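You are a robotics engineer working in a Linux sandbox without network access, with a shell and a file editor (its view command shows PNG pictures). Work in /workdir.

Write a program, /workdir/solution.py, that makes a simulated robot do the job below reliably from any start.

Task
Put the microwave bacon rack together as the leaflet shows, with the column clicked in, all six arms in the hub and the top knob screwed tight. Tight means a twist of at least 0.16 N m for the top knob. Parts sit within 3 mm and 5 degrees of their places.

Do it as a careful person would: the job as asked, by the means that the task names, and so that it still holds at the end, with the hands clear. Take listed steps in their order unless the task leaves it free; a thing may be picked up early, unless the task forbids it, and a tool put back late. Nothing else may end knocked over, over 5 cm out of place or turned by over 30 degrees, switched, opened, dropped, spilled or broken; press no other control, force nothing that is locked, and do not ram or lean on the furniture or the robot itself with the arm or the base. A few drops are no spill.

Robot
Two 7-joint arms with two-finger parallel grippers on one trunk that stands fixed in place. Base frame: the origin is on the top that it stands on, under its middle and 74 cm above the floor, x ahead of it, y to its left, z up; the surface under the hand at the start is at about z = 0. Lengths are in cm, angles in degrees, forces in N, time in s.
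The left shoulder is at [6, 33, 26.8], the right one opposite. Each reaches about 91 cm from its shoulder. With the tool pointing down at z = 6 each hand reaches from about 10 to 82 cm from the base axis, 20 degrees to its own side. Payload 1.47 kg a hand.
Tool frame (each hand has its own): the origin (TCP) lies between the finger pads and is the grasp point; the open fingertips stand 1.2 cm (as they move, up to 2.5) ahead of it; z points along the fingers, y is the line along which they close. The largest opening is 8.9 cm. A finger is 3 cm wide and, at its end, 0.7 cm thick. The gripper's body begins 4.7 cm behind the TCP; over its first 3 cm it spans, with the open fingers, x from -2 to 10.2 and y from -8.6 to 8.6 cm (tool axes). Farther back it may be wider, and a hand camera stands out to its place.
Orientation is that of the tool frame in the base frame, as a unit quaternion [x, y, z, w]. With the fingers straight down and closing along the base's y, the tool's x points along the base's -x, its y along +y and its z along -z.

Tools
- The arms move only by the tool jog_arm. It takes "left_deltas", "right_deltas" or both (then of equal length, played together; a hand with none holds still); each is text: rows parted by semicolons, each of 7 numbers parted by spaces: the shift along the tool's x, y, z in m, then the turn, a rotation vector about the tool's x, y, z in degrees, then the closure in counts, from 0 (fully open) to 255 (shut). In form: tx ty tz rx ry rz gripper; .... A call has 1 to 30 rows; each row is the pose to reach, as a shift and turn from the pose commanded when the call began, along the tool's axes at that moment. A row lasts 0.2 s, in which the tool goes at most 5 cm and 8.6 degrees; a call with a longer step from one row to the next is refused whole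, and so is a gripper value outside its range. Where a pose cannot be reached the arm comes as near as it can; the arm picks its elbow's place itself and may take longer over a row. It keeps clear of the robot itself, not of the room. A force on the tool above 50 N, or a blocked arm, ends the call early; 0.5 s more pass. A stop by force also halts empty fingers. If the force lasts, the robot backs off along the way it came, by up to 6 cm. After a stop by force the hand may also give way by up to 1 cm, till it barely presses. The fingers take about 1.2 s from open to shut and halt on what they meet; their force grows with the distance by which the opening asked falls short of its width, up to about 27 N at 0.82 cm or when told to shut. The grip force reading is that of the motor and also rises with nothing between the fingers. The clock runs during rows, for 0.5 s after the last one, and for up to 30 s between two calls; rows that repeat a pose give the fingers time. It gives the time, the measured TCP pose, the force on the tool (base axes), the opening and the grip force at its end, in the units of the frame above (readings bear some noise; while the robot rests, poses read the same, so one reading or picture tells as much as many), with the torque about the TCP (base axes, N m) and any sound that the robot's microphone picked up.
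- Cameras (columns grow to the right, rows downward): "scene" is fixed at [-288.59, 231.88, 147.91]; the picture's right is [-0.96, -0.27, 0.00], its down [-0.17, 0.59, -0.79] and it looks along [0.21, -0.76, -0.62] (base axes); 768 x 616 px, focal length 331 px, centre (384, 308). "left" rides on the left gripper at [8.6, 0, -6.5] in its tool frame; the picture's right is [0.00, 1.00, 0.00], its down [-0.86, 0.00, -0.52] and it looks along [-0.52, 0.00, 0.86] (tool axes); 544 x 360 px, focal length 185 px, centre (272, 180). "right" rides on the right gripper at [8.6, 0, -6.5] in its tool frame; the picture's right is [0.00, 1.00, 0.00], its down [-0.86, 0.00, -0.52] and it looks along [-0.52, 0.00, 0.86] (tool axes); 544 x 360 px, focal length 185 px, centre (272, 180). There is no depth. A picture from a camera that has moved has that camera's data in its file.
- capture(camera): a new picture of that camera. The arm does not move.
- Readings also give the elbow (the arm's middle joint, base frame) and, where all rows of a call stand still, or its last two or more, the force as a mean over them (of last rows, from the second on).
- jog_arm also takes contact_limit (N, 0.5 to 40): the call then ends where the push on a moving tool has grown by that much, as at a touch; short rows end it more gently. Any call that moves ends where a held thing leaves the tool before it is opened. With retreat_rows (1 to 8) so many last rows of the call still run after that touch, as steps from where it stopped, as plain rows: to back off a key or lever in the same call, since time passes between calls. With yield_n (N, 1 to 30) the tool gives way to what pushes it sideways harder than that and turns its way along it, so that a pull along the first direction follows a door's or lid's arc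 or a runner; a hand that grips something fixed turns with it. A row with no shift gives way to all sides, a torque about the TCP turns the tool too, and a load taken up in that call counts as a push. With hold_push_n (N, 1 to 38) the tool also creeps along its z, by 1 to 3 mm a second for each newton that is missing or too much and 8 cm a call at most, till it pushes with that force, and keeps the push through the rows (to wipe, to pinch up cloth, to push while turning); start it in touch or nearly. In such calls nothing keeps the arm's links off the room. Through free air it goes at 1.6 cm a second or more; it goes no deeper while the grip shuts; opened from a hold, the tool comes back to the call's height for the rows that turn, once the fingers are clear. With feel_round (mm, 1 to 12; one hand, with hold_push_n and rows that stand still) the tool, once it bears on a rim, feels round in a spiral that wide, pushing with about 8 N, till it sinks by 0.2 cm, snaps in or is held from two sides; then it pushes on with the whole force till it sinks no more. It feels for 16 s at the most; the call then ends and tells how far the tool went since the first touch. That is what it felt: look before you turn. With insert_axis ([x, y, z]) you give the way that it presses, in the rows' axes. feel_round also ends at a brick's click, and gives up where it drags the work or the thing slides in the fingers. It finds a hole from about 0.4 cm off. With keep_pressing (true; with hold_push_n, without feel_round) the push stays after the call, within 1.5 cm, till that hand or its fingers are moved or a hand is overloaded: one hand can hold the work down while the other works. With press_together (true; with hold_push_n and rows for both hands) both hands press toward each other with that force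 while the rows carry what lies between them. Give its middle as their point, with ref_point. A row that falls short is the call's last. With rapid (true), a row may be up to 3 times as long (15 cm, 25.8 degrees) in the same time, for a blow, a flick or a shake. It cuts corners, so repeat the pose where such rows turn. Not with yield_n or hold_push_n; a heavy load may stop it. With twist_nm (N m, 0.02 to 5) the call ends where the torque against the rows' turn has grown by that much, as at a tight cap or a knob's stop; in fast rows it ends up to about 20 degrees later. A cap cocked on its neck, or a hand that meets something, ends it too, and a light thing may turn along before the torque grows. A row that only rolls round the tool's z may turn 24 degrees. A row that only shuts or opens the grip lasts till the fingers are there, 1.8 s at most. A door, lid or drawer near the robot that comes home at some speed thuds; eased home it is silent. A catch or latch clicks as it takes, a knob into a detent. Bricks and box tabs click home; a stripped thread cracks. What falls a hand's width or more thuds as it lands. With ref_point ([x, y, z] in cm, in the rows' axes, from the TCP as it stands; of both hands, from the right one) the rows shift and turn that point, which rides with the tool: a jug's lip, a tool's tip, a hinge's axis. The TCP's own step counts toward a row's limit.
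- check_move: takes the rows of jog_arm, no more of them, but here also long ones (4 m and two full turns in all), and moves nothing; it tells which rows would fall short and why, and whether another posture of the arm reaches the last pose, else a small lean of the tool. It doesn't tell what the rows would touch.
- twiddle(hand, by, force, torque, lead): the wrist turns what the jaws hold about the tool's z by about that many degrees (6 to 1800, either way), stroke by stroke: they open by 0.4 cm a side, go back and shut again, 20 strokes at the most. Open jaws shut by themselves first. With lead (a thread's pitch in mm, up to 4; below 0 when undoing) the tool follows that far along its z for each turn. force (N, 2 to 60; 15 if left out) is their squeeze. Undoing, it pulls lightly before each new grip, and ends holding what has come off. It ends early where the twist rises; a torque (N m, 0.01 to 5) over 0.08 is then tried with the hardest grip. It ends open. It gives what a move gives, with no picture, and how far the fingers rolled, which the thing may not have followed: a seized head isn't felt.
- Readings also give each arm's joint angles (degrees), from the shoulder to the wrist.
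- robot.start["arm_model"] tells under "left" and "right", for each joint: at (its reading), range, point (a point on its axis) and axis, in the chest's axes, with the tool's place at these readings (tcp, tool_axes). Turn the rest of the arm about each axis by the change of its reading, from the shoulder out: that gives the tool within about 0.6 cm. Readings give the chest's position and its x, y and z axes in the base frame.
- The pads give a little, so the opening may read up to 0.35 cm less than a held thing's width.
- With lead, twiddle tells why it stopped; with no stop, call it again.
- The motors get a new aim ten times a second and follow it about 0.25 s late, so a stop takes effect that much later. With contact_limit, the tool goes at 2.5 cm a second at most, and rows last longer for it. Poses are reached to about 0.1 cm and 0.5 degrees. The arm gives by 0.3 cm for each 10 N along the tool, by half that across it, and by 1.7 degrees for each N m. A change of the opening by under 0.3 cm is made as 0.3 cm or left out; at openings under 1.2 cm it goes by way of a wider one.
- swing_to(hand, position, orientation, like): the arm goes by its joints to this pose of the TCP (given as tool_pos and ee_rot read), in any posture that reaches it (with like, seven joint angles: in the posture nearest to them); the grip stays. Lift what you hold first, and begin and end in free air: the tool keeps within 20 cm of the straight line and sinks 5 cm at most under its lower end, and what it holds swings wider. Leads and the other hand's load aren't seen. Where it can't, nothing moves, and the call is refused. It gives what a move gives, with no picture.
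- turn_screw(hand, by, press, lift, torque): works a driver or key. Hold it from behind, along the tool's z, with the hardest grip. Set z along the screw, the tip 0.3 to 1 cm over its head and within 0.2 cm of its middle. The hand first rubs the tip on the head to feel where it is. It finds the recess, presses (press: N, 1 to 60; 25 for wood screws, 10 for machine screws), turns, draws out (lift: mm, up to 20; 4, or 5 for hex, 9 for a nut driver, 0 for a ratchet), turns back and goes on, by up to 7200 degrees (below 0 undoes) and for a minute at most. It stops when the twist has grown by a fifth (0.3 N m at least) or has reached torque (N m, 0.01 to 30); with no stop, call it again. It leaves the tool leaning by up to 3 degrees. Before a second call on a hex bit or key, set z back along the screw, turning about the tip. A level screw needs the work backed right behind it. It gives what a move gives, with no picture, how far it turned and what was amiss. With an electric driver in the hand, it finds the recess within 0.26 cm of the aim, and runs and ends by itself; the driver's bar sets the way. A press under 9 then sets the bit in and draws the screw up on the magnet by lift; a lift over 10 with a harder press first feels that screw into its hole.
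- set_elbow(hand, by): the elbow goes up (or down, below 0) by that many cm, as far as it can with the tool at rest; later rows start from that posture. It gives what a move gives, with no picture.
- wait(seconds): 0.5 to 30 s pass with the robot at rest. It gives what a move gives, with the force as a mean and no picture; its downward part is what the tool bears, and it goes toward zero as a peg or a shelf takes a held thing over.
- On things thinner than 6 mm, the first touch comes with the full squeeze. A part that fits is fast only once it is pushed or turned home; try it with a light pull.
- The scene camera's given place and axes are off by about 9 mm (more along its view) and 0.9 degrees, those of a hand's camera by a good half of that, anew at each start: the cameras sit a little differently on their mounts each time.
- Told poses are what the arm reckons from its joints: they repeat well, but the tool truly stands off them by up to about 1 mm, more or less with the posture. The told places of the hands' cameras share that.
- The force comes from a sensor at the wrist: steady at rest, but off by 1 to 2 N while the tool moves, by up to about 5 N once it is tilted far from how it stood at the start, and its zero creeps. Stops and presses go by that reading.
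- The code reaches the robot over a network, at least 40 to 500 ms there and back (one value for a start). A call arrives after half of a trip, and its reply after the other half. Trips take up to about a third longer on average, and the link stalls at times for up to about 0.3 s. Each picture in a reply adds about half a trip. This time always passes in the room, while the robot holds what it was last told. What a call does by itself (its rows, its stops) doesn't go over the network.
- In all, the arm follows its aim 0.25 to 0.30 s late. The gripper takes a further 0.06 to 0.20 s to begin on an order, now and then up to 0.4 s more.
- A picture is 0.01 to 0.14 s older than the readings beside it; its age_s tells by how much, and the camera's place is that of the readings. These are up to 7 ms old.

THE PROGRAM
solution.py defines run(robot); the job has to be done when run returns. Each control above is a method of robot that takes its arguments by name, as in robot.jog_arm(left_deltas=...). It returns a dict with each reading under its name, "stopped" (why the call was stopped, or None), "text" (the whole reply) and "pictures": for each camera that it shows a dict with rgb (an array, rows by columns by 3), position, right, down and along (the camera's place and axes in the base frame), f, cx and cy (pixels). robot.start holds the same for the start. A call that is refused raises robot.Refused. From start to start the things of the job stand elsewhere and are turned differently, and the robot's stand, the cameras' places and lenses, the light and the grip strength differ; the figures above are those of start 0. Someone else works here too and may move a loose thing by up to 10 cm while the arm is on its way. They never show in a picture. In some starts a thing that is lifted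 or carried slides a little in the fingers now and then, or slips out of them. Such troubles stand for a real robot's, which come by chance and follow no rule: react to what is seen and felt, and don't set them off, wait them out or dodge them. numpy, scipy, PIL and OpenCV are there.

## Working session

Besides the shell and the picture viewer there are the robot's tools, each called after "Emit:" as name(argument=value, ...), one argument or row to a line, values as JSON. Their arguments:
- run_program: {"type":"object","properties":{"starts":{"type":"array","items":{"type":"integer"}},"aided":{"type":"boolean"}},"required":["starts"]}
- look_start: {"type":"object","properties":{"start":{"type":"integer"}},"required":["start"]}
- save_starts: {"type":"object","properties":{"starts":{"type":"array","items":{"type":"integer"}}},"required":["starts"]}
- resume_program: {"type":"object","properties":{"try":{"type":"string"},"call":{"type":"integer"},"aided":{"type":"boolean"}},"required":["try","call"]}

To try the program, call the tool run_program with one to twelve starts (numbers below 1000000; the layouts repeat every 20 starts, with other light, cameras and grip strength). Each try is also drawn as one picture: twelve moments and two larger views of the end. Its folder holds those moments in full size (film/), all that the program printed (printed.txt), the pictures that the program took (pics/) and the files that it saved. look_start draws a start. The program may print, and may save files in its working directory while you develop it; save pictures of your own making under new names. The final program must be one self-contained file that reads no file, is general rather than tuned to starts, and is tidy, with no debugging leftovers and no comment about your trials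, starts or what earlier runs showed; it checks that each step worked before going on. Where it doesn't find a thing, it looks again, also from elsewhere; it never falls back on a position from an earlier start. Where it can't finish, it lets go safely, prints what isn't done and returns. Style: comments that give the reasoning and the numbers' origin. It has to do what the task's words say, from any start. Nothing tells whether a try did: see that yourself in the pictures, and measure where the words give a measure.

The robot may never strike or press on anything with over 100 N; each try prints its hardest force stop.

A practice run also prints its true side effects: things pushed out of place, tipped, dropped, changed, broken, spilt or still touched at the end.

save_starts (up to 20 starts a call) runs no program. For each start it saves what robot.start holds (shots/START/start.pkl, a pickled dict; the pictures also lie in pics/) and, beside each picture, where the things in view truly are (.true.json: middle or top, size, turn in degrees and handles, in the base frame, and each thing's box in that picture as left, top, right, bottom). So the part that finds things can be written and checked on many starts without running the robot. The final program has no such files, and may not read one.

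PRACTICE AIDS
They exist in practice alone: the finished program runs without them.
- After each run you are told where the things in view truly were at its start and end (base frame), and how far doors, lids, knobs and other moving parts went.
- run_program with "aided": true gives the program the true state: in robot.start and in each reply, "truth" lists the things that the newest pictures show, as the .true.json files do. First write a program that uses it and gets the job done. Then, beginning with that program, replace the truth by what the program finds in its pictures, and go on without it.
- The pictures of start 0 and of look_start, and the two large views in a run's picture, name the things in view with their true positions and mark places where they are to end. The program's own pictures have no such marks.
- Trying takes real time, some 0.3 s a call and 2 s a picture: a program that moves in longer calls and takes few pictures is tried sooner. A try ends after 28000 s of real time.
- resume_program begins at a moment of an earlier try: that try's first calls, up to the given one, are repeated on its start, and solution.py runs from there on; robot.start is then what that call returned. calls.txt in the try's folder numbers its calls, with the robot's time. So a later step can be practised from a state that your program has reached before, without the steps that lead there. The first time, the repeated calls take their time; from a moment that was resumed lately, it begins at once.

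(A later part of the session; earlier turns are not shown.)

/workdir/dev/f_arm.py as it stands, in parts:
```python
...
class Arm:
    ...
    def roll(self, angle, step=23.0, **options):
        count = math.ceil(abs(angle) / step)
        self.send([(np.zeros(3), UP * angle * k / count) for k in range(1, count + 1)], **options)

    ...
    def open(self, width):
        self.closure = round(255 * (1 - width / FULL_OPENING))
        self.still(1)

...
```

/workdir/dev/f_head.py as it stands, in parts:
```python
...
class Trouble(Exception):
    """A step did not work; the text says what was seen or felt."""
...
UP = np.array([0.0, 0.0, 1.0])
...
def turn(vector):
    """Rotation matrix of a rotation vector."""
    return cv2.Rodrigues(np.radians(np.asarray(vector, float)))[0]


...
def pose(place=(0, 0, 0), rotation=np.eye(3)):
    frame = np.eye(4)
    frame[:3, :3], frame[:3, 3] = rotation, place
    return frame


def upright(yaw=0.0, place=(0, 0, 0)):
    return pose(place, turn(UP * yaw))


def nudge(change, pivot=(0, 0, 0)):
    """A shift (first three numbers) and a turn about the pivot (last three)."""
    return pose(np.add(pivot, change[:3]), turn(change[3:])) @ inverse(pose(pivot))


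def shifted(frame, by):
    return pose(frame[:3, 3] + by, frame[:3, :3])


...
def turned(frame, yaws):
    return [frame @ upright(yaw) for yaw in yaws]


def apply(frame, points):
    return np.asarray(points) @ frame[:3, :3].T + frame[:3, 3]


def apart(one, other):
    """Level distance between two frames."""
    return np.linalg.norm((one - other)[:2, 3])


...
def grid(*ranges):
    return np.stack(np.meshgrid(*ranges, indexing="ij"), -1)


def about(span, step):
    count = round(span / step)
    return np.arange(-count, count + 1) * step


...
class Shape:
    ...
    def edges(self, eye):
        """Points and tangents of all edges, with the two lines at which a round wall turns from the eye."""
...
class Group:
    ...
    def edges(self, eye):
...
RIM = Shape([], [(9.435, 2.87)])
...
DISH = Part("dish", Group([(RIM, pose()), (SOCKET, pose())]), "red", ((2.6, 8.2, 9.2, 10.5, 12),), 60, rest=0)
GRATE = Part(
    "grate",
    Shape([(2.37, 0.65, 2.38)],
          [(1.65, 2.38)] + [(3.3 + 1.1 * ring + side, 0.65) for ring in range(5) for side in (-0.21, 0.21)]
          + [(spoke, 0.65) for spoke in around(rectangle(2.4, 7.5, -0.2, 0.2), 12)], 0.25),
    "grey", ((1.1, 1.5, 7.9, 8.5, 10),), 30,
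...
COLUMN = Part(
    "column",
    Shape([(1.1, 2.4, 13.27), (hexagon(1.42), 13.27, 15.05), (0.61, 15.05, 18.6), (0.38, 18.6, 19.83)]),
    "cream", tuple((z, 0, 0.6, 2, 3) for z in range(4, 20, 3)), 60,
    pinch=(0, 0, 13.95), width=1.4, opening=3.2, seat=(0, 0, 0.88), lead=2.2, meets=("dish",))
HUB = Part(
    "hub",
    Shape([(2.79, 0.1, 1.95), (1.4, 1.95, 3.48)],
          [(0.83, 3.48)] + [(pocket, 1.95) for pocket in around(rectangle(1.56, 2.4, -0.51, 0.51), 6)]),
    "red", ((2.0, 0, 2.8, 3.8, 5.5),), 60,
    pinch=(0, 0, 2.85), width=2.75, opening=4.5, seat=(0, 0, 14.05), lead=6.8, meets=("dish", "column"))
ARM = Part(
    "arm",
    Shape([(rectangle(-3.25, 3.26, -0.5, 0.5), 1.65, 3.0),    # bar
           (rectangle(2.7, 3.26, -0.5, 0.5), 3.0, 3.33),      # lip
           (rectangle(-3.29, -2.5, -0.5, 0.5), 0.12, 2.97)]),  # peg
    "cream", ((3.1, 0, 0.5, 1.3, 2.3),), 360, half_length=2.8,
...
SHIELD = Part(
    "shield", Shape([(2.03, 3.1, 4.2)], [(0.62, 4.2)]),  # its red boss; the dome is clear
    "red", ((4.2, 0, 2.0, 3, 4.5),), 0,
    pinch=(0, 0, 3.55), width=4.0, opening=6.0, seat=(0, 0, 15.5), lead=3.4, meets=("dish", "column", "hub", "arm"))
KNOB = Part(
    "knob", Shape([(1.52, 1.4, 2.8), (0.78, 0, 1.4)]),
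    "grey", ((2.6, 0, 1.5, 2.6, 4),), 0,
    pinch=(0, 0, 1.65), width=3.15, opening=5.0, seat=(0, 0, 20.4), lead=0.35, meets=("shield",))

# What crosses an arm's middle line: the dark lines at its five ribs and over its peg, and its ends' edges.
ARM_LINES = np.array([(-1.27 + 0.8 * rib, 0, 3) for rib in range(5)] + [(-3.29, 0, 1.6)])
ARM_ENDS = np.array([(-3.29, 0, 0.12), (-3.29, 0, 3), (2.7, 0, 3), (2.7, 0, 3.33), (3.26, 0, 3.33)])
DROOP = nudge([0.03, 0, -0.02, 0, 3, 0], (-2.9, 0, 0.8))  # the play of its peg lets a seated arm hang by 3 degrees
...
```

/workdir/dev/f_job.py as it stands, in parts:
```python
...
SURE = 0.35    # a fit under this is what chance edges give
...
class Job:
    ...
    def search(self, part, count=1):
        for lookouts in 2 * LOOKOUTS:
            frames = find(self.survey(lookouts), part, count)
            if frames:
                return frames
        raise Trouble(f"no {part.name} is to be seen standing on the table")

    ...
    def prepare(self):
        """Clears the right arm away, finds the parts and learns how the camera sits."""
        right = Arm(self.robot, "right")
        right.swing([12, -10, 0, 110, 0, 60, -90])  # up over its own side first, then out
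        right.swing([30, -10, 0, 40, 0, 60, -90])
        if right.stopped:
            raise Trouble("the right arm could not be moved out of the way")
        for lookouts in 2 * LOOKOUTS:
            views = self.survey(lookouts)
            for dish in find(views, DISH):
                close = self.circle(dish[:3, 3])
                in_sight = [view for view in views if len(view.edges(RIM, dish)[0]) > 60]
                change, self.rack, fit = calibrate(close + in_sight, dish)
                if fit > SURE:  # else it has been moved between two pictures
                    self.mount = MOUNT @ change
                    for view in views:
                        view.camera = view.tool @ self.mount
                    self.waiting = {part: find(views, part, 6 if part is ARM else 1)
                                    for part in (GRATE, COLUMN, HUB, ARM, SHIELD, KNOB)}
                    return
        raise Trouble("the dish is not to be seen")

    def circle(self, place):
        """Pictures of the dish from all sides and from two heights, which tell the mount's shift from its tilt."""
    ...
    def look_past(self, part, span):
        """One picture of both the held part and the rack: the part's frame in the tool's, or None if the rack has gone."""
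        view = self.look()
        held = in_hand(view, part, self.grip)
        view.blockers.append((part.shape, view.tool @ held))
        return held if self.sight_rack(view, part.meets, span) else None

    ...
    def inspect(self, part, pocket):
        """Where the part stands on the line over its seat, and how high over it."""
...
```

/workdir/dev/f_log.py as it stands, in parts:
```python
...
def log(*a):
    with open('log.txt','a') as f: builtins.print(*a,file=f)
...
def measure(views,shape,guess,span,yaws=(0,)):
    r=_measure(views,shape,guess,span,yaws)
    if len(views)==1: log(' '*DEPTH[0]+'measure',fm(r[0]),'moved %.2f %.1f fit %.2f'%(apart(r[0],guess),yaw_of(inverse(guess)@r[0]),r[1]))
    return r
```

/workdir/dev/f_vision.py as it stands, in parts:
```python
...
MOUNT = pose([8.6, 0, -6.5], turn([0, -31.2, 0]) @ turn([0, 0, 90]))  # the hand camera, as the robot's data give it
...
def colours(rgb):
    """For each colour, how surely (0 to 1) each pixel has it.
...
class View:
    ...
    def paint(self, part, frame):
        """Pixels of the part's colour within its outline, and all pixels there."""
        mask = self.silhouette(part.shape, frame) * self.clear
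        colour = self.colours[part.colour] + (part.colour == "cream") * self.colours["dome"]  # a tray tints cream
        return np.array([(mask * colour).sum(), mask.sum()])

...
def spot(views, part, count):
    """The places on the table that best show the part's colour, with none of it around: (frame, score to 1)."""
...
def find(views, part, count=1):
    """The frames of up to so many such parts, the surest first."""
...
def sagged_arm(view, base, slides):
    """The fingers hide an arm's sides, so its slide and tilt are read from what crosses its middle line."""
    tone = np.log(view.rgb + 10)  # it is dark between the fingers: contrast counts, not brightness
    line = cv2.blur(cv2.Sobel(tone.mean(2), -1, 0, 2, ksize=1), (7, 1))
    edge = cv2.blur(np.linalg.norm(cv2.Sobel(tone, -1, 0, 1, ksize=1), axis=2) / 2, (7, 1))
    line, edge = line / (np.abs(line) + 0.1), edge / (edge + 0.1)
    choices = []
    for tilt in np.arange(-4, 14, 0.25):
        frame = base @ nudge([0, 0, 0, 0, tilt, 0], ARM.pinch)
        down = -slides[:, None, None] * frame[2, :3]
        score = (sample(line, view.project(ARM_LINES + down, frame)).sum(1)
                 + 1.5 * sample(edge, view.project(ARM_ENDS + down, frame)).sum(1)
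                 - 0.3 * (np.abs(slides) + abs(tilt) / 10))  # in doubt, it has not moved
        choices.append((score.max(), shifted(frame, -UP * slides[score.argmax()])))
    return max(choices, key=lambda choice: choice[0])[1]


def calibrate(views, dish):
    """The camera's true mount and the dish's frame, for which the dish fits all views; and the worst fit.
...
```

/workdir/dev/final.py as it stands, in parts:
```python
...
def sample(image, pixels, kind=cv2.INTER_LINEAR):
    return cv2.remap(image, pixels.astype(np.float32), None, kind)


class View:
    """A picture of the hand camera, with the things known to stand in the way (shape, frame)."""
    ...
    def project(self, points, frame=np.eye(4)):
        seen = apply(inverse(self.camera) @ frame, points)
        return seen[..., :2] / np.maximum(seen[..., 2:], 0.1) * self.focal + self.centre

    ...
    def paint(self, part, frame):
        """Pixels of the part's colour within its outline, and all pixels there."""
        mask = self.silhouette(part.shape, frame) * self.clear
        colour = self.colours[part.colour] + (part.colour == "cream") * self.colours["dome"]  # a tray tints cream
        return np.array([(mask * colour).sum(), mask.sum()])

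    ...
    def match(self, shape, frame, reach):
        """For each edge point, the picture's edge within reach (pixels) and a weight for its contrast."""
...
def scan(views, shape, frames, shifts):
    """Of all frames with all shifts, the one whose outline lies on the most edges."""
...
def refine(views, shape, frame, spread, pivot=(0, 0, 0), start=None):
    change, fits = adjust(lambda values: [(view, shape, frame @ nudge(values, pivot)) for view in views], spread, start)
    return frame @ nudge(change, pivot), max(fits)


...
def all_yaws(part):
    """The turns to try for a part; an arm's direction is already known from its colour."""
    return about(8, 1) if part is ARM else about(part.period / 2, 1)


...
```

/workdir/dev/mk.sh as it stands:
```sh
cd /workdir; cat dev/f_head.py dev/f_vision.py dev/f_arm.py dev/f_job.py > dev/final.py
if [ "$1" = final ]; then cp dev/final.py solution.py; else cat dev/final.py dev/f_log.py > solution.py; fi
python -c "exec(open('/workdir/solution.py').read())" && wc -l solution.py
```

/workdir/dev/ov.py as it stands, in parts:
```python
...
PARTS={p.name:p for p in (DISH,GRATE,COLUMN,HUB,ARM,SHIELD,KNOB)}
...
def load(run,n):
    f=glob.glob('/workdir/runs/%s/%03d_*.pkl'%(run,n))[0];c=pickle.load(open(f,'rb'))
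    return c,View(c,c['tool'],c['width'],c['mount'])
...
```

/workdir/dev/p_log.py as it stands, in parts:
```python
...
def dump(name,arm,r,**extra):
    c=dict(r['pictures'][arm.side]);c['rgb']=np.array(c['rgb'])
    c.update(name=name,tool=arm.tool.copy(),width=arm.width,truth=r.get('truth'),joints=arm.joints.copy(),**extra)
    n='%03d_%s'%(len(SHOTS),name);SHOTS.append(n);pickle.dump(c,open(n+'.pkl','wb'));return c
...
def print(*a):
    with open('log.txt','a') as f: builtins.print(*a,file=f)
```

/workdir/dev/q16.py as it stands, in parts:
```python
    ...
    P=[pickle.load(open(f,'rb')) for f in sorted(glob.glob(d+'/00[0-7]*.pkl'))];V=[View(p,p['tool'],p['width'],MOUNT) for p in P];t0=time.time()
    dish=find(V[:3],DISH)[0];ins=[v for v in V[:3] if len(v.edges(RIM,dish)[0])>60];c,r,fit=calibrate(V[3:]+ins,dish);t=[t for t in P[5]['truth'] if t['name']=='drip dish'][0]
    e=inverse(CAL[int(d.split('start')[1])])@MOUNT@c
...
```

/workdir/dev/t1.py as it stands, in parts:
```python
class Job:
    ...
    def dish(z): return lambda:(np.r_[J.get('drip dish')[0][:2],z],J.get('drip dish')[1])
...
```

View /workdir/dev/o.png

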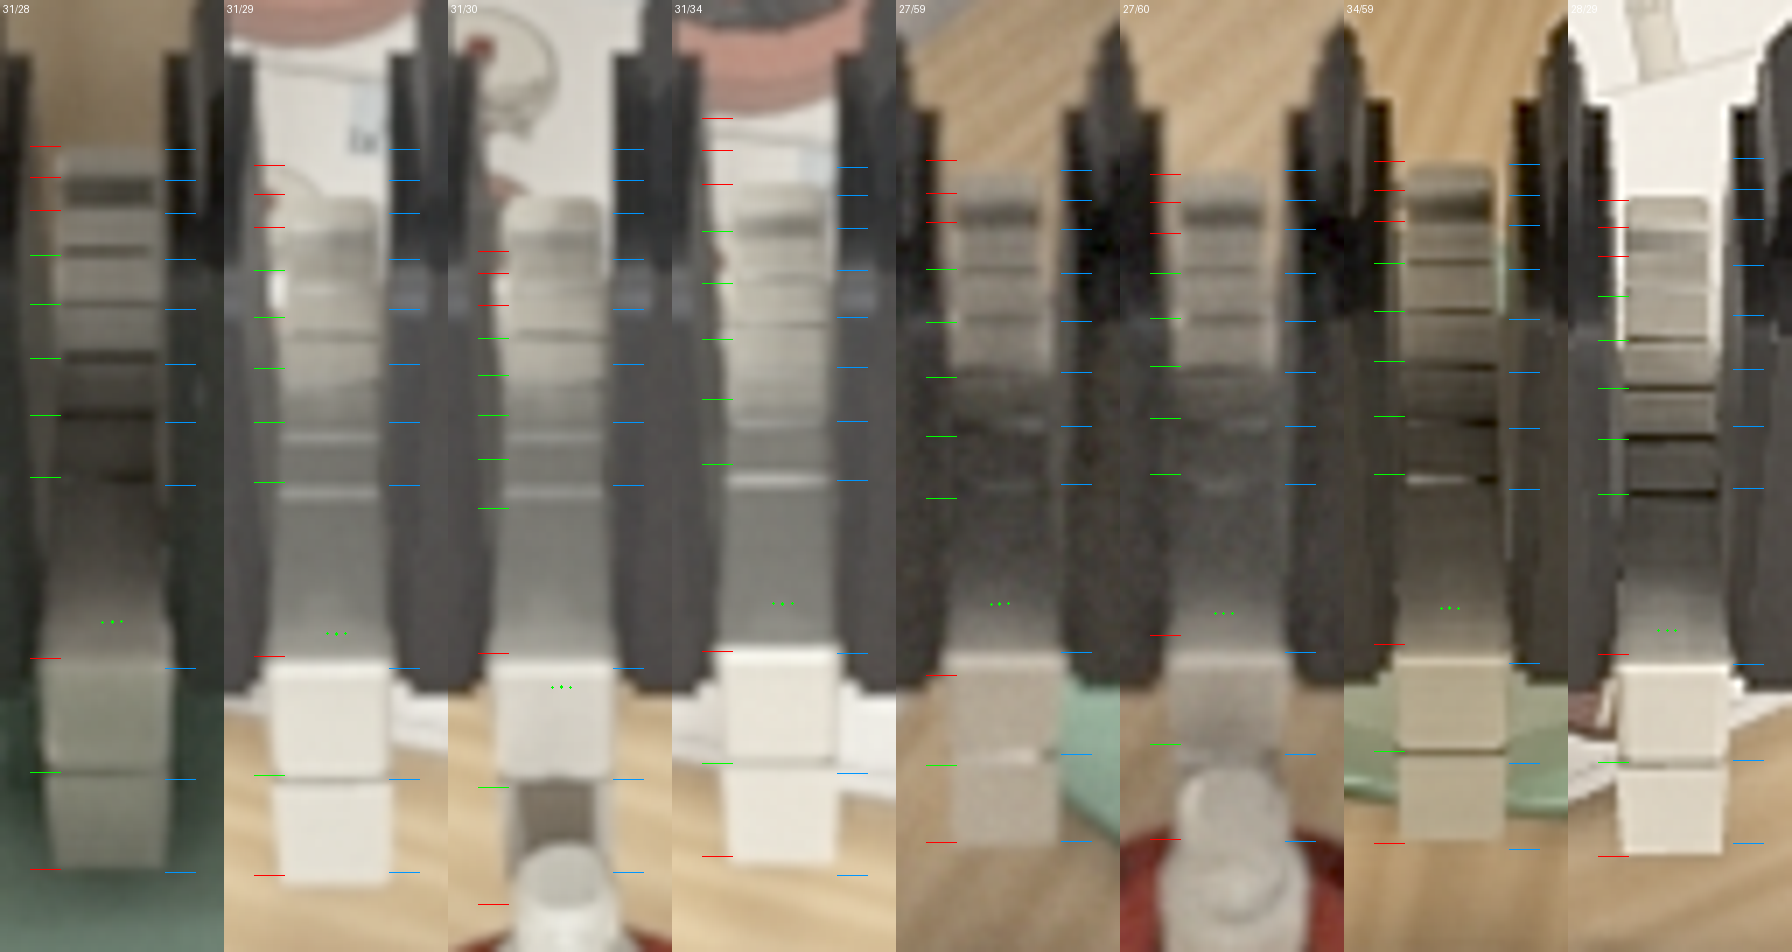

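```bash
cd /workdir; export OMP_NUM_THREADS=1 OPENBLAS_NUM_THREADS=1; cat > dev/r8.py <<'E'
exec(open('/workdir/dev/ov.py').read())
import os
data=[]
for run in sorted(os.listdir('runs')):
    if run[:3]<'021': continue
    for f in sorted(glob.glob('runs/%s/*look_past.pkl'%run)):
        c=pickle.load(open(f,'rb'))
        if c['held']!='arm' or not c['truth']: continue
        v=View(c,c['tool'],c['width'],c['mount']); b=v.tool@c['grip']
        t=min([x for x in c['truth'] if x['name']=='rack arm'],key=lambda x:np.linalg.norm(np.array(x['centre'])-b[:3,3]))
        v.colours=v.slopes=v.clear=v.blockers=None
        data.append((run[-2:]+f[-18:-14],v,b,t['tilt'],np.array(t['centre'])))
pickle.dump([(n,v.rgb.astype(np.float16),v.camera,v.focal,v.centre,b,t,c) for n,v,b,t,c in data],open('/tmp/sag.pkl','wb'))
print(len(data))
E
python dev/r8.py; cat > dev/r9.py <<'E'
exec(open('/workdir/dev/ov.py').read())
D=[]
for n,rgb,cam,f,ce,b,t,c in pickle.load(open('/tmp/sag.pkl','rb')):
    v=View.__new__(View);v.rgb=rgb.astype(np.float32);v.camera=cam;v.focal=f;v.centre=ce;D.append((n,v,b,t,c))
slides=np.arange(-0.3,1.0,0.02);tilts=np.arange(-4,14,0.25)
def maps(v,b):
    tone=np.log(v.rgb+10);g=cv2.blur(tone.mean(2),(7,1))
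    up,dn=g-np.roll(g,2,0),g-np.roll(g,-2,0)
    ridge=np.maximum(np.maximum(np.minimum(up,dn),np.minimum(-up,-dn)),0)
    line=cv2.Sobel(g,-1,0,2,ksize=1)
    edge=np.linalg.norm(cv2.blur(cv2.Sobel(tone,-1,0,1,ksize=1),(7,1)),axis=2)/2
    out=[]
    for tilt in tilts:
        fr=b@nudge([0,0,0,0,tilt,0],ARM.pinch);down=-slides[:,None,None]*fr[2,:3]
        pl,pe=v.project(ARM_LINES+down,fr),v.project(ARM_ENDS+down,fr)
        out.append(np.c_[sample(ridge,pl),sample(line,pl),sample(edge,pe),sample(edge,pl)])
    return np.array(out,np.float32)
M=[maps(v,b) for n,v,b,t,c in D]
def ev(score,name,show=False):
    E=[]
    for (n,v,b,t,c),m in zip(D,M):
        s=score(m);i,j=np.unravel_index(s.argmax(),s.shape)
        fr=shifted(b@nudge([0,0,0,0,tilts[i],0],ARM.pinch),-UP*slides[j])
        e=np.degrees(np.arccos(min(1,fr[2,2])))-t;E.append(e)
        if show and (abs(e)>1.3 or t>0): print(n,'tilt %.1f slide %.2f err %.1f true %d'%(tilts[i],slides[j],e,t))
    E=np.abs(E);print(name,'rms %.2f max %.1f >1.3: %d >2.5: %d'%(np.sqrt((E**2).mean()),E.max(),(E>1.3).sum(),(E>2.5).sum()))
sat=lambda x,k:x/(np.abs(x)+k)
pri=np.abs(slides)[None]+np.abs(tilts)[:,None]/10
if __name__=='__main__':
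    ev(lambda m:sat(m[...,6:12],.1).sum(2)+1.5*sat(m[...,12:17],.1).sum(2)-.3*pri,'old')
    for k in(.02,.05,.1):
        for w in(1,1.5,2.5):
            for p in (.3,.8):
                ev(lambda m:sat(m[...,:6],k).sum(2)+w*sat(m[...,12:17],.1).sum(2)-p*pri,'ridge %s %s %s'%(k,w,p))
E
python dev/r9.py
```

```text
248
old rms 0.87 max 5.9 >1.3: 18 >2.5: 3
ridge 0.02 1 0.3 rms 0.73 max 3.8 >1.3: 18 >2.5: 2
ridge 0.02 1 0.8 rms 0.62 max 2.6 >1.3: 9 >2.5: 1
ridge 0.02 1.5 0.3 rms 0.79 max 4.3 >1.3: 17 >2.5: 3
ridge 0.02 1.5 0.8 rms 0.64 max 2.6 >1.3: 10 >2.5: 1
ridge 0.02 2.5 0.3 rms 0.92 max 7.8 >1.3: 16 >2.5: 3
ridge 0.02 2.5 0.8 rms 0.73 max 4.1 >1.3: 13 >2.5: 2
ridge 0.05 1 0.3 rms 0.67 max 2.6 >1.3: 12 >2.5: 1
ridge 0.05 1 0.8 rms 0.60 max 2.6 >1.3: 6 >2.5: 1
ridge 0.05 1.5 0.3 rms 0.73 max 4.3 >1.3: 16 >2.5: 2
ridge 0.05 1.5 0.8 rms 0.64 max 2.6 >1.3: 11 >2.5: 1
ridge 0.05 2.5 0.3 rms 0.76 max 4.1 >1.3: 15 >2.5: 2
ridge 0.05 2.5 0.8 rms 0.71 max 4.1 >1.3: 12 >2.5: 2
ridge 0.1 1 0.3 rms 0.64 max 2.6 >1.3: 9 >2.5: 1
ridge 0.1 1 0.8 rms 0.60 max 2.6 >1.3: 6 >2.5: 1
ridge 0.1 1.5 0.3 rms 0.67 max 2.6 >1.3: 12 >2.5: 1
ridge 0.1 1.5 0.8 rms 0.63 max 2.6 >1.3: 9 >2.5: 1
ridge 0.1 2.5 0.3 rms 0.75 max 4.1 >1.3: 17 >2.5: 2
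ridge 0.1 2.5 0.8 rms 0.71 max 4.1 >1.3: 13 >2.5: 2
```

```bash
cd /workdir; export OMP_NUM_THREADS=1 OPENBLAS_NUM_THREADS=1; cat > dev/r10.py <<'E'
__name__='x'
exec(open('/workdir/dev/r9.py').read())
ev(lambda m:sat(m[...,:6],.05).sum(2)+sat(m[...,12:17],.1).sum(2)-.8*pri,'r',True)
q=np.abs(slides[None]-tilts[:,None]/25)
for w in (0.7,1):
  for a,b in ((.8,0),(.4,1),(.4,2),(0,3),(.8,2),(1.2,0)):
    ev(lambda m:sat(m[...,:6],.05).sum(2)+w*sat(m[...,12:17],.1).sum(2)-a*pri-b*q,'%s %s %s'%(w,a,b))
E
python dev/r10.py | cut -c1-60 | column -c 200
```

```text
bash: column: command not found
```

```bash
cd /workdir; export OMP_NUM_THREADS=1 OPENBLAS_NUM_THREADS=1; python dev/r10.py | cut -c1-60 | paste - - -
```

```text
t0/029 tilt 4.8 slide 0.18 err -0.2 true 5	t0/035 tilt 2.2 slide 0.06 err 0.3 true 2	t0/041 tilt 0.0 slide 0.00 err -0.7 true 1
21/029 tilt 0.0 slide 0.00 err -0.6 true 1	21/036 tilt -0.2 slide 0.00 err -0.6 true 1	21/048 tilt 0.2 slide 0.00 err -0.5 true 1
22/036 tilt 0.0 slide 0.00 err -0.1 true 1	22/042 tilt 0.2 slide 0.00 err -0.8 true 1	22/044 tilt 0.2 slide 0.00 err -0.8 true 1
22/061 tilt 0.0 slide 0.00 err -0.5 true 1	23/035 tilt 2.2 slide 0.14 err -0.7 true 3	23/036 tilt 2.5 slide 0.12 err -0.8 true 1
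23/037 tilt 2.2 slide 0.14 err -0.7 true 3	23/044 tilt -0.2 slide -0.02 err -0.2 true 1	23/045 tilt -0.8 slide 0.00 err -0.2 true 1
23/046 tilt -0.2 slide -0.02 err 0.1 true 1	23/052 tilt 0.2 slide -0.02 err -0.0 true 1	23/054 tilt 0.0 slide -0.02 err -0.1 true 1
23/059 tilt -0.8 slide 0.02 err -0.2 true 1	23/060 tilt -0.2 slide -0.02 err -0.1 true 1	23/061 tilt -0.8 slide 0.02 err -0.2 true 1
23/062 tilt -0.8 slide 0.00 err -0.6 true 1	23/067 tilt 3.5 slide 0.26 err -0.6 true 4	23/068 tilt 4.0 slide 0.22 err -0.9 true 2
24/041 tilt 4.2 slide 0.16 err 0.2 true 4	24/047 tilt 3.8 slide 0.16 err 0.5 true 3	24/048 tilt 4.0 slide 0.16 err 0.4 true 1
25/030 tilt 0.0 slide 0.00 err -0.4 true 1	25/042 tilt 0.5 slide -0.02 err -0.9 true 1	26/036 tilt 0.5 slide -0.04 err -0.9 true 1
26/049 tilt 0.2 slide -0.02 err -0.8 true 1	26/055 tilt 0.0 slide -0.02 err -0.3 true 1	26/061 tilt 0.2 slide -0.04 err -0.7 true 1
27/035 tilt 0.0 slide 0.00 err -0.7 true 1	27/047 tilt 0.0 slide 0.00 err -0.6 true 1	27/060 tilt -0.2 slide 0.00 err 0.1 true 3
28/029 tilt 4.0 slide 0.12 err 1.1 true 3	28/030 tilt 4.8 slide 0.10 err -1.7 true 2	28/036 tilt 3.8 slide 0.08 err 0.8 true 3
28/037 tilt 3.8 slide 0.08 err -0.6 true 1	28/043 tilt 1.2 slide -0.08 err -0.3 true 1	28/049 tilt 0.8 slide -0.06 err -0.6 true 1
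28/054 tilt 5.0 slide 0.16 err 1.0 true 4	28/055 tilt 5.0 slide 0.16 err -0.5 true 1	28/062 tilt 0.8 slide -0.06 err -0.2 true 1
23/029 tilt 5.0 slide 0.24 err -0.1 true 5	23/035 tilt 0.0 slide -0.08 err -0.6 true 1	23/036 tilt 3.2 slide 0.12 err -0.0 true 3
23/053 tilt 7.8 slide 0.42 err -0.2 true 8	23/059 tilt 6.0 slide 0.18 err 1.1 true 5	23/060 tilt 6.0 slide 0.16 err -0.9 true 1
25/042 tilt 1.0 slide -0.06 err -0.9 true 1	25/048 tilt 0.5 slide -0.08 err -0.4 true 1	25/054 tilt 0.0 slide -0.02 err -0.6 true 1
29/035 tilt 5.5 slide 0.16 err 1.5 true 4	29/041 tilt 3.8 slide 0.02 err 1.4 true 2	29/042 tilt 3.8 slide 0.02 err -0.5 true 1
30/035 tilt 2.0 slide 0.02 err 0.2 true 2	30/036 tilt 2.0 slide 0.02 err -0.5 true 1	30/041 tilt 4.8 slide 0.20 err -0.2 true 5
30/047 tilt 0.0 slide -0.04 err -0.6 true 1	30/048 tilt 0.0 slide -0.04 err -0.7 true 1	30/059 tilt 4.5 slide 0.08 err 0.2 true 4
31/029 tilt 5.0 slide 0.10 err 0.9 true 4	31/030 tilt 5.2 slide 0.10 err 0.9 true 2	31/034 tilt 2.5 slide -0.02 err 2.4 true 0
31/035 tilt 2.2 slide 0.00 err 2.6 true 4	31/047 tilt 0.8 slide -0.06 err -0.9 true 1	31/053 tilt 0.2 slide -0.06 err -0.5 true 1
31/058 tilt 4.5 slide 0.06 err 0.5 true 4	31/059 tilt 4.5 slide 0.06 err -0.3 true 1	32/030 tilt 1.2 slide -0.08 err -0.6 true 1
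32/036 tilt 0.0 slide -0.04 err -0.2 true 1	32/042 tilt 0.5 slide -0.08 err -0.8 true 1	32/047 tilt 0.0 slide -0.08 err -0.9 true 1
32/054 tilt 1.0 slide -0.10 err -0.6 true 1	32/060 tilt 0.2 slide -0.08 err 0.6 true 2	33/030 tilt 1.2 slide -0.12 err -0.8 true 1
33/035 tilt 1.0 slide -0.12 err 0.3 true 1	33/036 tilt 1.2 slide -0.12 err -0.6 true 1	33/048 tilt 0.5 slide -0.04 err -0.5 true 1
33/054 tilt 0.5 slide -0.04 err -0.6 true 1	33/060 tilt 0.8 slide -0.08 err -1.1 true 2	34/035 tilt 0.8 slide -0.08 err -0.3 true 1
34/036 tilt 0.5 slide -0.08 err -0.6 true 1	34/042 tilt 0.5 slide -0.08 err -0.3 true 1	34/048 tilt 0.5 slide -0.08 err -0.3 true 1
34/054 tilt 0.5 slide -0.10 err -0.6 true 1	34/060 tilt 0.8 slide -0.10 err -1.0 true 2	35/030 tilt 1.2 slide -0.06 err -1.6 true 2
35/060 tilt 0.0 slide -0.06 err -0.7 true 1	36/036 tilt 0.5 slide -0.08 err -0.9 true 1	36/048 tilt 0.5 slide -0.08 err -0.7 true 1
38/044 tilt 0.5 slide -0.08 err -0.5 true 1	38/049 tilt 0.0 slide -0.08 err -0.9 true 1	38/050 tilt -0.2 slide -0.06 err -0.6 true 1
r rms 0.60 max 2.6 >1.3: 6 >2.5: 1	0.7 0.8 0 rms 0.57 max 2.6 >1.3: 5 >2.5: 1	0.7 0.4 1 rms 0.56 max 2.6 >1.3: 4 >2.5: 1
0.7 0.4 2 rms 0.51 max 2.4 >1.3: 3 >2.5: 0	0.7 0 3 rms 0.51 max 2.4 >1.3: 2 >2.5: 0	0.7 0.8 2 rms 0.47 max 2.4 >1.3: 2 >2.5: 0
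0.7 1.2 0 rms 0.53 max 2.6 >1.3: 4 >2.5: 1	1 0.8 0 rms 0.60 max 2.6 >1.3: 6 >2.5: 1	1 0.4 1 rms 0.58 max 2.6 >1.3: 4 >2.5: 1
1 0.4 2 rms 0.53 max 2.4 >1.3: 3 >2.5: 0	1 0 3 rms 0.53 max 2.4 >1.3: 3 >2.5: 0	1 0.8 2 rms 0.49 max 2.4 >1.3: 2 >2.5: 0
1 1.2 0 rms 0.56 max 2.6 >1.3: 5 >2.5: 1		
```

```bash
cd /workdir; export OMP_NUM_THREADS=1 OPENBLAS_NUM_THREADS=1; cat > dev/r11.py <<'E'
__name__='x'
exec(open('/workdir/dev/r9.py').read().replace("M=[maps(v,b) for n,v,b,t,c in D]",""))
D=D[-130:]
q=np.abs(slides[None]-tilts[:,None]/25)
# per-feature offset in z for unsagged arms
res=[]
for n,v,b,t,c in D:
    if t>0: continue
    tone=np.log(v.rgb+10);g=cv2.blur(tone.mean(2),(7,1))
    up,dn=g-np.roll(g,2,0),g-np.roll(g,-2,0)
    ridge=np.maximum(np.maximum(np.minimum(up,dn),np.minimum(-up,-dn)),0)
    edge=np.linalg.norm(cv2.blur(cv2.Sobel(tone,-1,0,1,ksize=1),(7,1)),axis=2)/2
    s=about(.2,.01);up_=s[:,None,None]*np.array([1.,0,0])
    res.append(np.c_[sat(sample(ridge,v.project(ARM_LINES+up_,b),cv2.INTER_CUBIC),.05),sat(sample(edge,v.project(ARM_ENDS+up_,b),cv2.INTER_CUBIC),.1)])
r=np.mean(res,0);print(len(res),s[r.argmax(0)],r.max(0))
E
python dev/r11.py
```

```text
83 [ 0.07  0.08  0.08  0.09  0.1   0.05  0.06  0.09  0.08 -0.01  0.02] [0.69 0.73 0.74 0.8  0.74 0.71 0.6  0.73 0.75 0.77 0.61]
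```

```bash
cd /workdir; export OMP_NUM_THREADS=1 OPENBLAS_NUM_THREADS=1; cat > dev/sub.py <<'E'
def sub(f,a,b):
    s=open('/workdir/dev/'+f).read(); assert s.count(a)==1,(f,a,s.count(a)); open('/workdir/dev/'+f,'w').write(s.replace(a,b))
def between(f,a,b,new):
    s=open('/workdir/dev/'+f).read(); i=s.index(a); j=s.index(b,i); open('/workdir/dev/'+f,'w').write(s[:i]+new+s[j:])
E
python - <<'E'
exec(open('dev/sub.py').read())
between('f_head.py',"# What crosses an arm's","DROOP =",'''# What crosses an arm's middle line: the thin lines at its five ribs and over its peg, and its ends' edges.
ARM_LINES = np.array([(-1.19 + 0.8 * rib, 0, 3) for rib in range(5)] + [(-3.23, 0, 1.6)])
ARM_ENDS = np.array([(-3.22, 0, 0.12), (-3.22, 0, 3), (2.76, 0, 3), (2.7, 0, 3.33), (3.27, 0, 3.33)])
''')
between('f_vision.py','    tone = np.log(view.rgb + 10)','    return max(choices','''    tone = cv2.blur(np.log(view.rgb + 10), (7, 1))  # it is dark between the fingers: contrast counts, not brightness
    steps = np.array([(tone - np.roll(tone, rows, 0)).mean(2) for rows in (2, -2)])
    line = np.maximum(np.maximum(steps.min(0), -steps.max(0)), 0)  # darker or brighter than both its sides
    edge = np.linalg.norm(cv2.Sobel(tone, -1, 0, 1, ksize=1), axis=2) / 2
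    line, edge = line / (line + 0.05), edge / (edge + 0.1)
    choices = []
    for tilt in np.arange(-4, 20, 0.25):
        frame = base @ nudge([0, 0, 0, 0, tilt, 0], ARM.pinch)
        down = -slides[:, None, None] * frame[2, :3]
        # In doubt it has not moved; if it has, its weight turns it about the peg's end, 2.3 cm from the pads.
        doubt = 0.8 * (np.abs(slides) + abs(tilt) / 10) + 2 * np.abs(slides - 2.3 * math.radians(tilt))
        score = (sample(line, view.project(ARM_LINES + down, frame)).sum(1)
                 + 0.7 * sample(edge, view.project(ARM_ENDS + down, frame)).sum(1) - doubt)
        choices.append((score.max(), shifted(frame, -UP * slides[score.argmax()])))
''')
between('f_job.py','            for dish in find(views, DISH):','        raise Trouble("the dish is not','''            (dish, score), = spot(views, DISH, 1)  # by colour alone: outlines don't fit until the mount is known
            if score > 0.3:
                close = self.circle(dish[:3, 3])
                in_sight = [view for view in views if len(view.edges(RIM, dish)[0]) > 60]
                change, self.rack, fit = calibrate(close + in_sight, dish)
                if fit > SURE:  # else it has been moved between two pictures
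                    self.mount = MOUNT @ change
                    for view in views:
                        view.camera = view.tool @ self.mount
                    self.waiting = {part: find(views, part, 6 if part is ARM else 1)
                                    for part in (GRATE, COLUMN, HUB, ARM, SHIELD, KNOB)}
                    return
''')
E
sh dev/mk.sh; cat > dev/r12.py <<'E'
__name__='x'
exec(open('/workdir/dev/r9.py').read().replace("M=[maps(v,b) for n,v,b,t,c in D]",""))
E=[]
for n,v,b,t,c in D[-130:]:
    fr=sagged_arm(v,b,np.arange(-0.3,1.5,0.02));e=np.degrees(np.arccos(min(1,fr[2,2])))-t;E.append((e,(apply(fr,[0,0,1.68])-c)[2]))
    if abs(e)>1.1: print(n,e,t)
E=np.array(E);print(E.mean(0),E.std(0))
import os
for run in sorted(os.listdir('runs')):
    if run[:3]<'021' or run[:3]=='023': continue
    L=[load(run,k) for k in range(3)];vs=[v for c,v in L];(f,s),=spot(vs,DISH,1)
    t=[x for c,v in L for x in c['truth'] if x['name']=='drip dish'][0]
    print(run[-2:],'%.2f'%s,f[:2,3]-t['centre'][:2],end='; ')
E
python dev/r12.py; grep -h calibrate runs/02[124]_*/log.txt | awk '{print $NF}' | tr '\n' ' '; grep -A6 '>fit (knob' runs/024_start38/log.txt;  grep -hA4 '>fit (knob' runs/02[124]_*/log.txt | grep measure | awk '{printf "%s ",$NF}'
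```

```text
1205 solution.py
30/029 1.2035491072789677 0
31/034 1.6383875858923882 0
31/035 2.129618573821376 4
31/041 1.1795327547907912 0
[0.18 0.02] [0.48 0.05]
t0 0.92 [-0.65  0.  ]; 21 0.92 [0.8  1.35]; 22 0.92 [ 0.   -0.15]; 23 0.89 [-0.25 -0.9 ]; 24 0.90 [0.25 0.65]; 25 0.89 [ 0.6  -0.55]; 26 0.85 [ 0.65 -0.05]; 27 0.91 [-0.2  0.3]; 28 0.91 [-0.25  0.3 ]; 23 0.90 [ 0.  -0.9]; 25 0.89 [ 0.6  -0.55]; 29 0.85 [ 0.3 -0.2]; 30 0.88 [0.15 0.3 ]; 31 0.88 [0.4 0. ]; 32 0.89 [0.45 0.35]; 33 0.91 [-1.1   0.15]; 34 0.93 [ 0.15 -0.05]; 35 0.80 [-0.5  0. ]; 36 0.87 [-0.05  0.1 ]; 37 0.67 [-0.8  -0.75]; 38 0.87 [0.4  0.25]; 0.91) 0.85) 0.93) 0.80) 0.92) 0.73) 0.86) 0.85) 0.80) 0.63) 0.75) 0.79) 0.79) 0.78) 0.83) 0.86) 0.92) 0.91) 0.76) 0.84) >fit (knob)
  pic 72
  measure <23.19 51.57 0.45 y0.0 t0.0> moved 0.09 0.0 fit 0.80
  pic 73
  measure <23.19 51.55 0.45 y0.0 t0.0> moved 0.02 0.0 fit 0.54
  pic 74
  measure <23.12 51.55 0.45 y0.0 t0.0> moved 0.08 0.0 fit 0.33
0.81 0.48 0.84 0.57 0.91 0.66 0.84 0.69 0.91 0.70 0.69 0.40 0.83 0.70 0.86 0.68 0.88 0.65 0.72 0.76 0.84 0.60 0.81 0.72 0.82 0.70 0.76 0.61 0.90 0.55 0.91 0.69 0.86 0.64 0.83 0.64 0.80 0.54 
```

```bash
cd /workdir; export OMP_NUM_THREADS=1 OPENBLAS_NUM_THREADS=1; cat > dev/r13.py <<'E'
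exec(open('/workdir/dev/ov.py').read())
import os,re
R={}
for run in sorted(os.listdir('runs')):
    if run[:3]<sys.argv[1] or not os.path.exists('runs/%s/log.txt'%run): continue
    L=[l.strip() for l in open('runs/%s/log.txt'%run)]
    for i,l in enumerate(L):
        if l.startswith('>fit'): part=PARTS[re.search(r'\((\w+)',l)[1]]
        if l.startswith('pic'): n=int(l.split()[1])
        m=re.match(r'(measure|inspect.*-> \()\s*<(\S+) (\S+) (\S+) y(\S+) t(\S+)>',l)
        if m:
            kind=glob.glob('runs/%s/%03d_*.pkl'%(run,n))[0].split('_')[-1][:-4]
            if (kind,m[1][0]) not in(('sight','m'),('inspect','i')): continue
            c,v=load(run,n);fr=upright(float(m[5]),[float(m[k]) for k in(2,3,4)])@pose([0,0,0],turn([0,float(m[6]),0]))
            a,b=v.paint(part,fr)
            if kind=='inspect': fit=refine([v],part.shape,fr,(.1,.1,.4,0,0,0))[1]
            else: fit=float(l.split()[-1])
            R.setdefault((kind,part.name),[]).append((a/b,fit,run[-2:]+'/%d'%n))
for k,x in R.items():
    print(k,len(x),'paint',['%.2f %s'%(a,n) for a,f,n in sorted(x)[:3]],'fit',['%.2f %s'%(f,n) for a,f,n in sorted(x,key=lambda e:e[1])[:3]])
E
python dev/r13.py 021
```

```text
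('sight', 'grate') 40 paint ['0.38 23/9', '0.39 23/9', '0.50 35/9'] fit ['0.65 21/9', '0.66 38/9', '0.74 21/8']
('inspect', 'grate') 20 paint ['0.41 23/13', '0.42 t0/13', '0.43 23/13'] fit ['0.76 21/13', '0.80 26/13', '0.81 27/13']
('sight', 'column') 40 paint ['0.73 29/15', '0.75 29/14', '0.78 33/15'] fit ['0.79 21/14', '0.79 26/15', '0.80 21/15']
('inspect', 'column') 20 paint ['0.42 t0/19', '0.45 35/19', '0.47 24/19'] fit ['0.75 27/19', '0.75 31/19', '0.78 21/19']
('sight', 'hub') 40 paint ['0.84 38/20', '0.84 21/20', '0.85 27/20'] fit ['0.71 27/21', '0.72 27/20', '0.73 26/20']
('inspect', 'hub') 20 paint ['0.84 26/25', '0.85 38/25', '0.85 34/25'] fit ['0.58 21/25', '0.61 27/25', '0.64 38/25']
('sight', 'arm') 249 paint ['0.78 23/40', '0.80 28/45', '0.81 23/50'] fit ['0.76 31/32', '0.84 35/38', '0.85 21/27']
('inspect', 'arm') 118 paint ['0.57 30/31', '0.73 30/43', '0.75 25/61'] fit ['0.49 26/50', '0.50 27/61', '0.51 26/31']
('sight', 'shield') 38 paint ['0.85 27/63', '0.85 38/66', '0.85 33/63'] fit ['0.87 38/66', '0.89 t0/63', '0.89 27/63']
('inspect', 'shield') 19 paint ['0.86 33/68', '0.86 26/69', '0.86 t0/68'] fit ['0.79 27/68', '0.79 26/69', '0.82 t0/68']
('sight', 'knob') 38 paint ['0.47 t0/70', '0.57 23/79', '0.58 23/70'] fit ['0.40 26/71', '0.48 t0/70', '0.54 38/73']
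('inspect', 'knob') 19 paint ['0.55 t0/74', '0.55 35/75', '0.60 34/74'] fit ['0.65 29/75', '0.66 30/74', '0.68 31/80']
```

```bash
cd /workdir; export OMP_NUM_THREADS=1 OPENBLAS_NUM_THREADS=1; cat > dev/r14.py <<'E'
exec(open('/workdir/dev/ov.py').read())
import os,re
R={}
for run in sorted(os.listdir('runs')):
    if run[:3]!='024' or run.endswith('37'): continue
    L=[l.strip() for l in open('runs/%s/log.txt'%run)]
    gone=[];placed=[(DISH,pose())]
    order=[]
    for l in L:
        if l.startswith('>fit'):
            m=re.search(r'\((\w+) ?(\d)?',l);order.append((PARTS[m[1]],int(m[2] or 0)))
    k=-1
    for i,l in enumerate(L):
        if l.startswith('>fit'): k+=1;part,pocket=order[k];first=True
        m=re.match(r'take \(\w+ <(\S+) (\S+) (\S+) y(\S+)',l)
        if m and float(m[3])<1: gone.append((part,upright(float(m[4]),[float(m[j]) for j in(1,2,3)])))
        if l.startswith('pic') and k>=0:
            n=int(l.split()[1]);kind=glob.glob('runs/%s/%03d_*.pkl'%(run,n))[0].split('_',2)[-1][:-4].split('_')[-1]
            if kind=='sight' and first:
                first=False;c,v=load(run,n)
                for p,fr in gone[-2:]+gone[:3]*(part is KNOB):
                    if apart(fr,v.tool)<13 and len(v.edges(p.shape,fr)[0])>40:
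                        f,fit=measure([v],p.shape,fr,3,all_yaws(p));a,b=v.paint(p,f)
                        R.setdefault(('gone',p.name),[]).append((a/max(b,1),fit,apart(f,fr)))
            if kind in('inspect','hub') and k+1<len(order):
                c,v=load(run,n);p,pk=order[k+1]
                if p is not COLUMN: v.blockers.append((COLUMN.shape,c['rack']@pose(COLUMN.seat)))
                seat=c['rack']@upright(60*pk+c['twist']*(p is ARM))@pose(p.seat)@(DROOP if p is ARM else pose())
                yaws=about(8,1) if p in(GRATE,HUB) else [0]
                f=scan([v],p.shape,turned(seat,yaws),grid([0],[0],np.arange(-0.1,p.lead+.3,.05)))
                f,fit=refine([v],p.shape,f,(.1,.1,.4,0,0,3*(len(yaws)>1)));a,b=v.paint(p,f)
                R.setdefault(('empty seat',p.name),[]).append((a/max(b,1),fit,f[2,3]-seat[2,3]))
for k,x in R.items():
    x=np.array(x);print(k,len(x),'max',x.max(0),[tuple(np.round(e,2).tolist()) for e in x if e[0]>.15 and e[1]>.28][:14])
E
python dev/r14.py
```

```text
('empty seat', 'column') 11 max [0.59 0.31 0.56] [(0.59, 0.31, 0.32)]
('empty seat', 'hub') 11 max [0.02 0.38 6.64] []
('gone', 'column') 11 max [0.19 0.55 4.  ] []
('empty seat', 'arm') 67 max [0.24 0.58 3.6 ] [(0.15, 0.44, -0.33), (0.19, 0.46, -0.12), (0.23, 0.51, -0.43), (0.16, 0.31, 1.83), (0.2, 0.3, 0.0), (0.19, 0.32, 3.15), (0.19, 0.29, -0.11), (0.17, 0.38, -0.28), (0.22, 0.42, -0.36), (0.19, 0.31, -0.03), (0.24, 0.29, -0.41), (0.21, 0.36, -0.06), (0.17, 0.44, -0.22), (0.17, 0.42, -0.3)]
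('gone', 'arm') 82 max [0.69 0.72 4.31] [(0.22, 0.44, 2.85), (0.24, 0.7, 2.87), (0.28, 0.67, 3.21), (0.17, 0.66, 2.9), (0.22, 0.43, 2.91), (0.22, 0.64, 2.86), (0.17, 0.69, 3.19), (0.28, 0.34, 3.0), (0.42, 0.43, 3.02), (0.31, 0.65, 3.02), (0.55, 0.49, 3.21), (0.28, 0.65, 2.96), (0.69, 0.42, 3.36), (0.29, 0.64, 2.99)]
('empty seat', 'shield') 22 max [0.38 0.45 3.15] [(0.35, 0.37, -0.11), (0.33, 0.41, 0.0), (0.37, 0.35, 0.24), (0.29, 0.41, 0.69), (0.32, 0.31, 0.35), (0.36, 0.35, 0.21), (0.28, 0.45, 0.58), (0.16, 0.33, 1.66), (0.15, 0.31, 2.09), (0.37, 0.38, -0.38), (0.26, 0.34, 0.58), (0.36, 0.3, 0.33), (0.34, 0.36, -0.3), (0.38, 0.38, -0.12)]
('empty seat', 'knob') 11 max [0.07 0.4  0.77] []
('gone', 'hub') 11 max [0.   0.14 3.25] []
```

```bash
cd /workdir; export OMP_NUM_THREADS=1 OPENBLAS_NUM_THREADS=1; python - <<'E'
exec(open('dev/sub.py').read())
sub('f_vision.py','''(part.colour == "cream") * self.colours["dome"]  # a tray tints cream''','''(part.colour != "red") * self.colours["dome"]  # as a tray tints it''')
E
sh dev/mk.sh; sed -i "s/print(k,len(x),'paint'/print(k,len(x),'prod %.2f'%min(a*f for a,f,n in x),'paint'/" dev/r13.py; python dev/r13.py 021 | grep -E 'grate|knob|column|arm' & sed -i "s/    x=np.array(x);print.*/    x=np.array(x);print(k,len(x),'max',x.max(0),np.sort(x[:,0]*x[:,1])[-5:])/" dev/r14.py; python dev/r14.py; wait
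```

```text
1205 solution.py
('empty seat', 'column') 11 max [0.59 0.31 0.56] [0.06 0.06 0.07 0.09 0.18]
('empty seat', 'hub') 11 max [0.02 0.38 6.64] [0.   0.   0.   0.   0.01]
('gone', 'column') 11 max [0.19 0.55 4.  ] [0.02 0.02 0.02 0.03 0.05]
('empty seat', 'arm') 67 max [0.24 0.58 3.6 ] [0.09 0.09 0.09 0.12 0.14]
('gone', 'arm') 82 max [0.69 0.72 4.31] [0.23 0.24 0.24 0.27 0.29]
('empty seat', 'shield') 22 max [0.38 0.45 3.15] [0.13 0.13 0.13 0.14 0.14]
('empty seat', 'knob') 11 max [0.08 0.4  0.77] [0.01 0.01 0.01 0.01 0.03]
('gone', 'hub') 11 max [0.   0.14 3.25] [0. 0. 0. 0. 0.]
('sight', 'grate') 40 prod 0.46 paint ['0.61 23/9', '0.61 23/9', '0.67 35/9'] fit ['0.65 21/9', '0.66 38/9', '0.74 21/8']
('inspect', 'grate') 20 prod 0.35 paint ['0.42 23/13', '0.43 t0/13', '0.44 23/13'] fit ['0.76 21/13', '0.80 26/13', '0.81 27/13']
('sight', 'column') 40 prod 0.64 paint ['0.73 29/15', '0.75 29/14', '0.78 33/15'] fit ['0.79 21/14', '0.79 26/15', '0.80 21/15']
('inspect', 'column') 20 prod 0.34 paint ['0.42 t0/19', '0.45 35/19', '0.47 24/19'] fit ['0.75 27/19', '0.75 31/19', '0.78 21/19']
('sight', 'arm') 249 prod 0.65 paint ['0.78 23/40', '0.80 28/45', '0.81 23/50'] fit ['0.76 31/32', '0.84 35/38', '0.85 21/27']
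('inspect', 'arm') 118 prod 0.46 paint ['0.57 30/31', '0.73 30/43', '0.75 25/61'] fit ['0.49 26/50', '0.50 27/61', '0.51 26/31']
('sight', 'knob') 38 prod 0.36 paint ['0.76 t0/70', '0.76 33/69', '0.80 23/78'] fit ['0.40 26/71', '0.48 t0/70', '0.54 38/73']
('inspect', 'knob') 19 prod 0.41 paint ['0.56 t0/74', '0.56 35/75', '0.60 34/74'] fit ['0.65 29/75', '0.66 30/74', '0.68 31/80']
```

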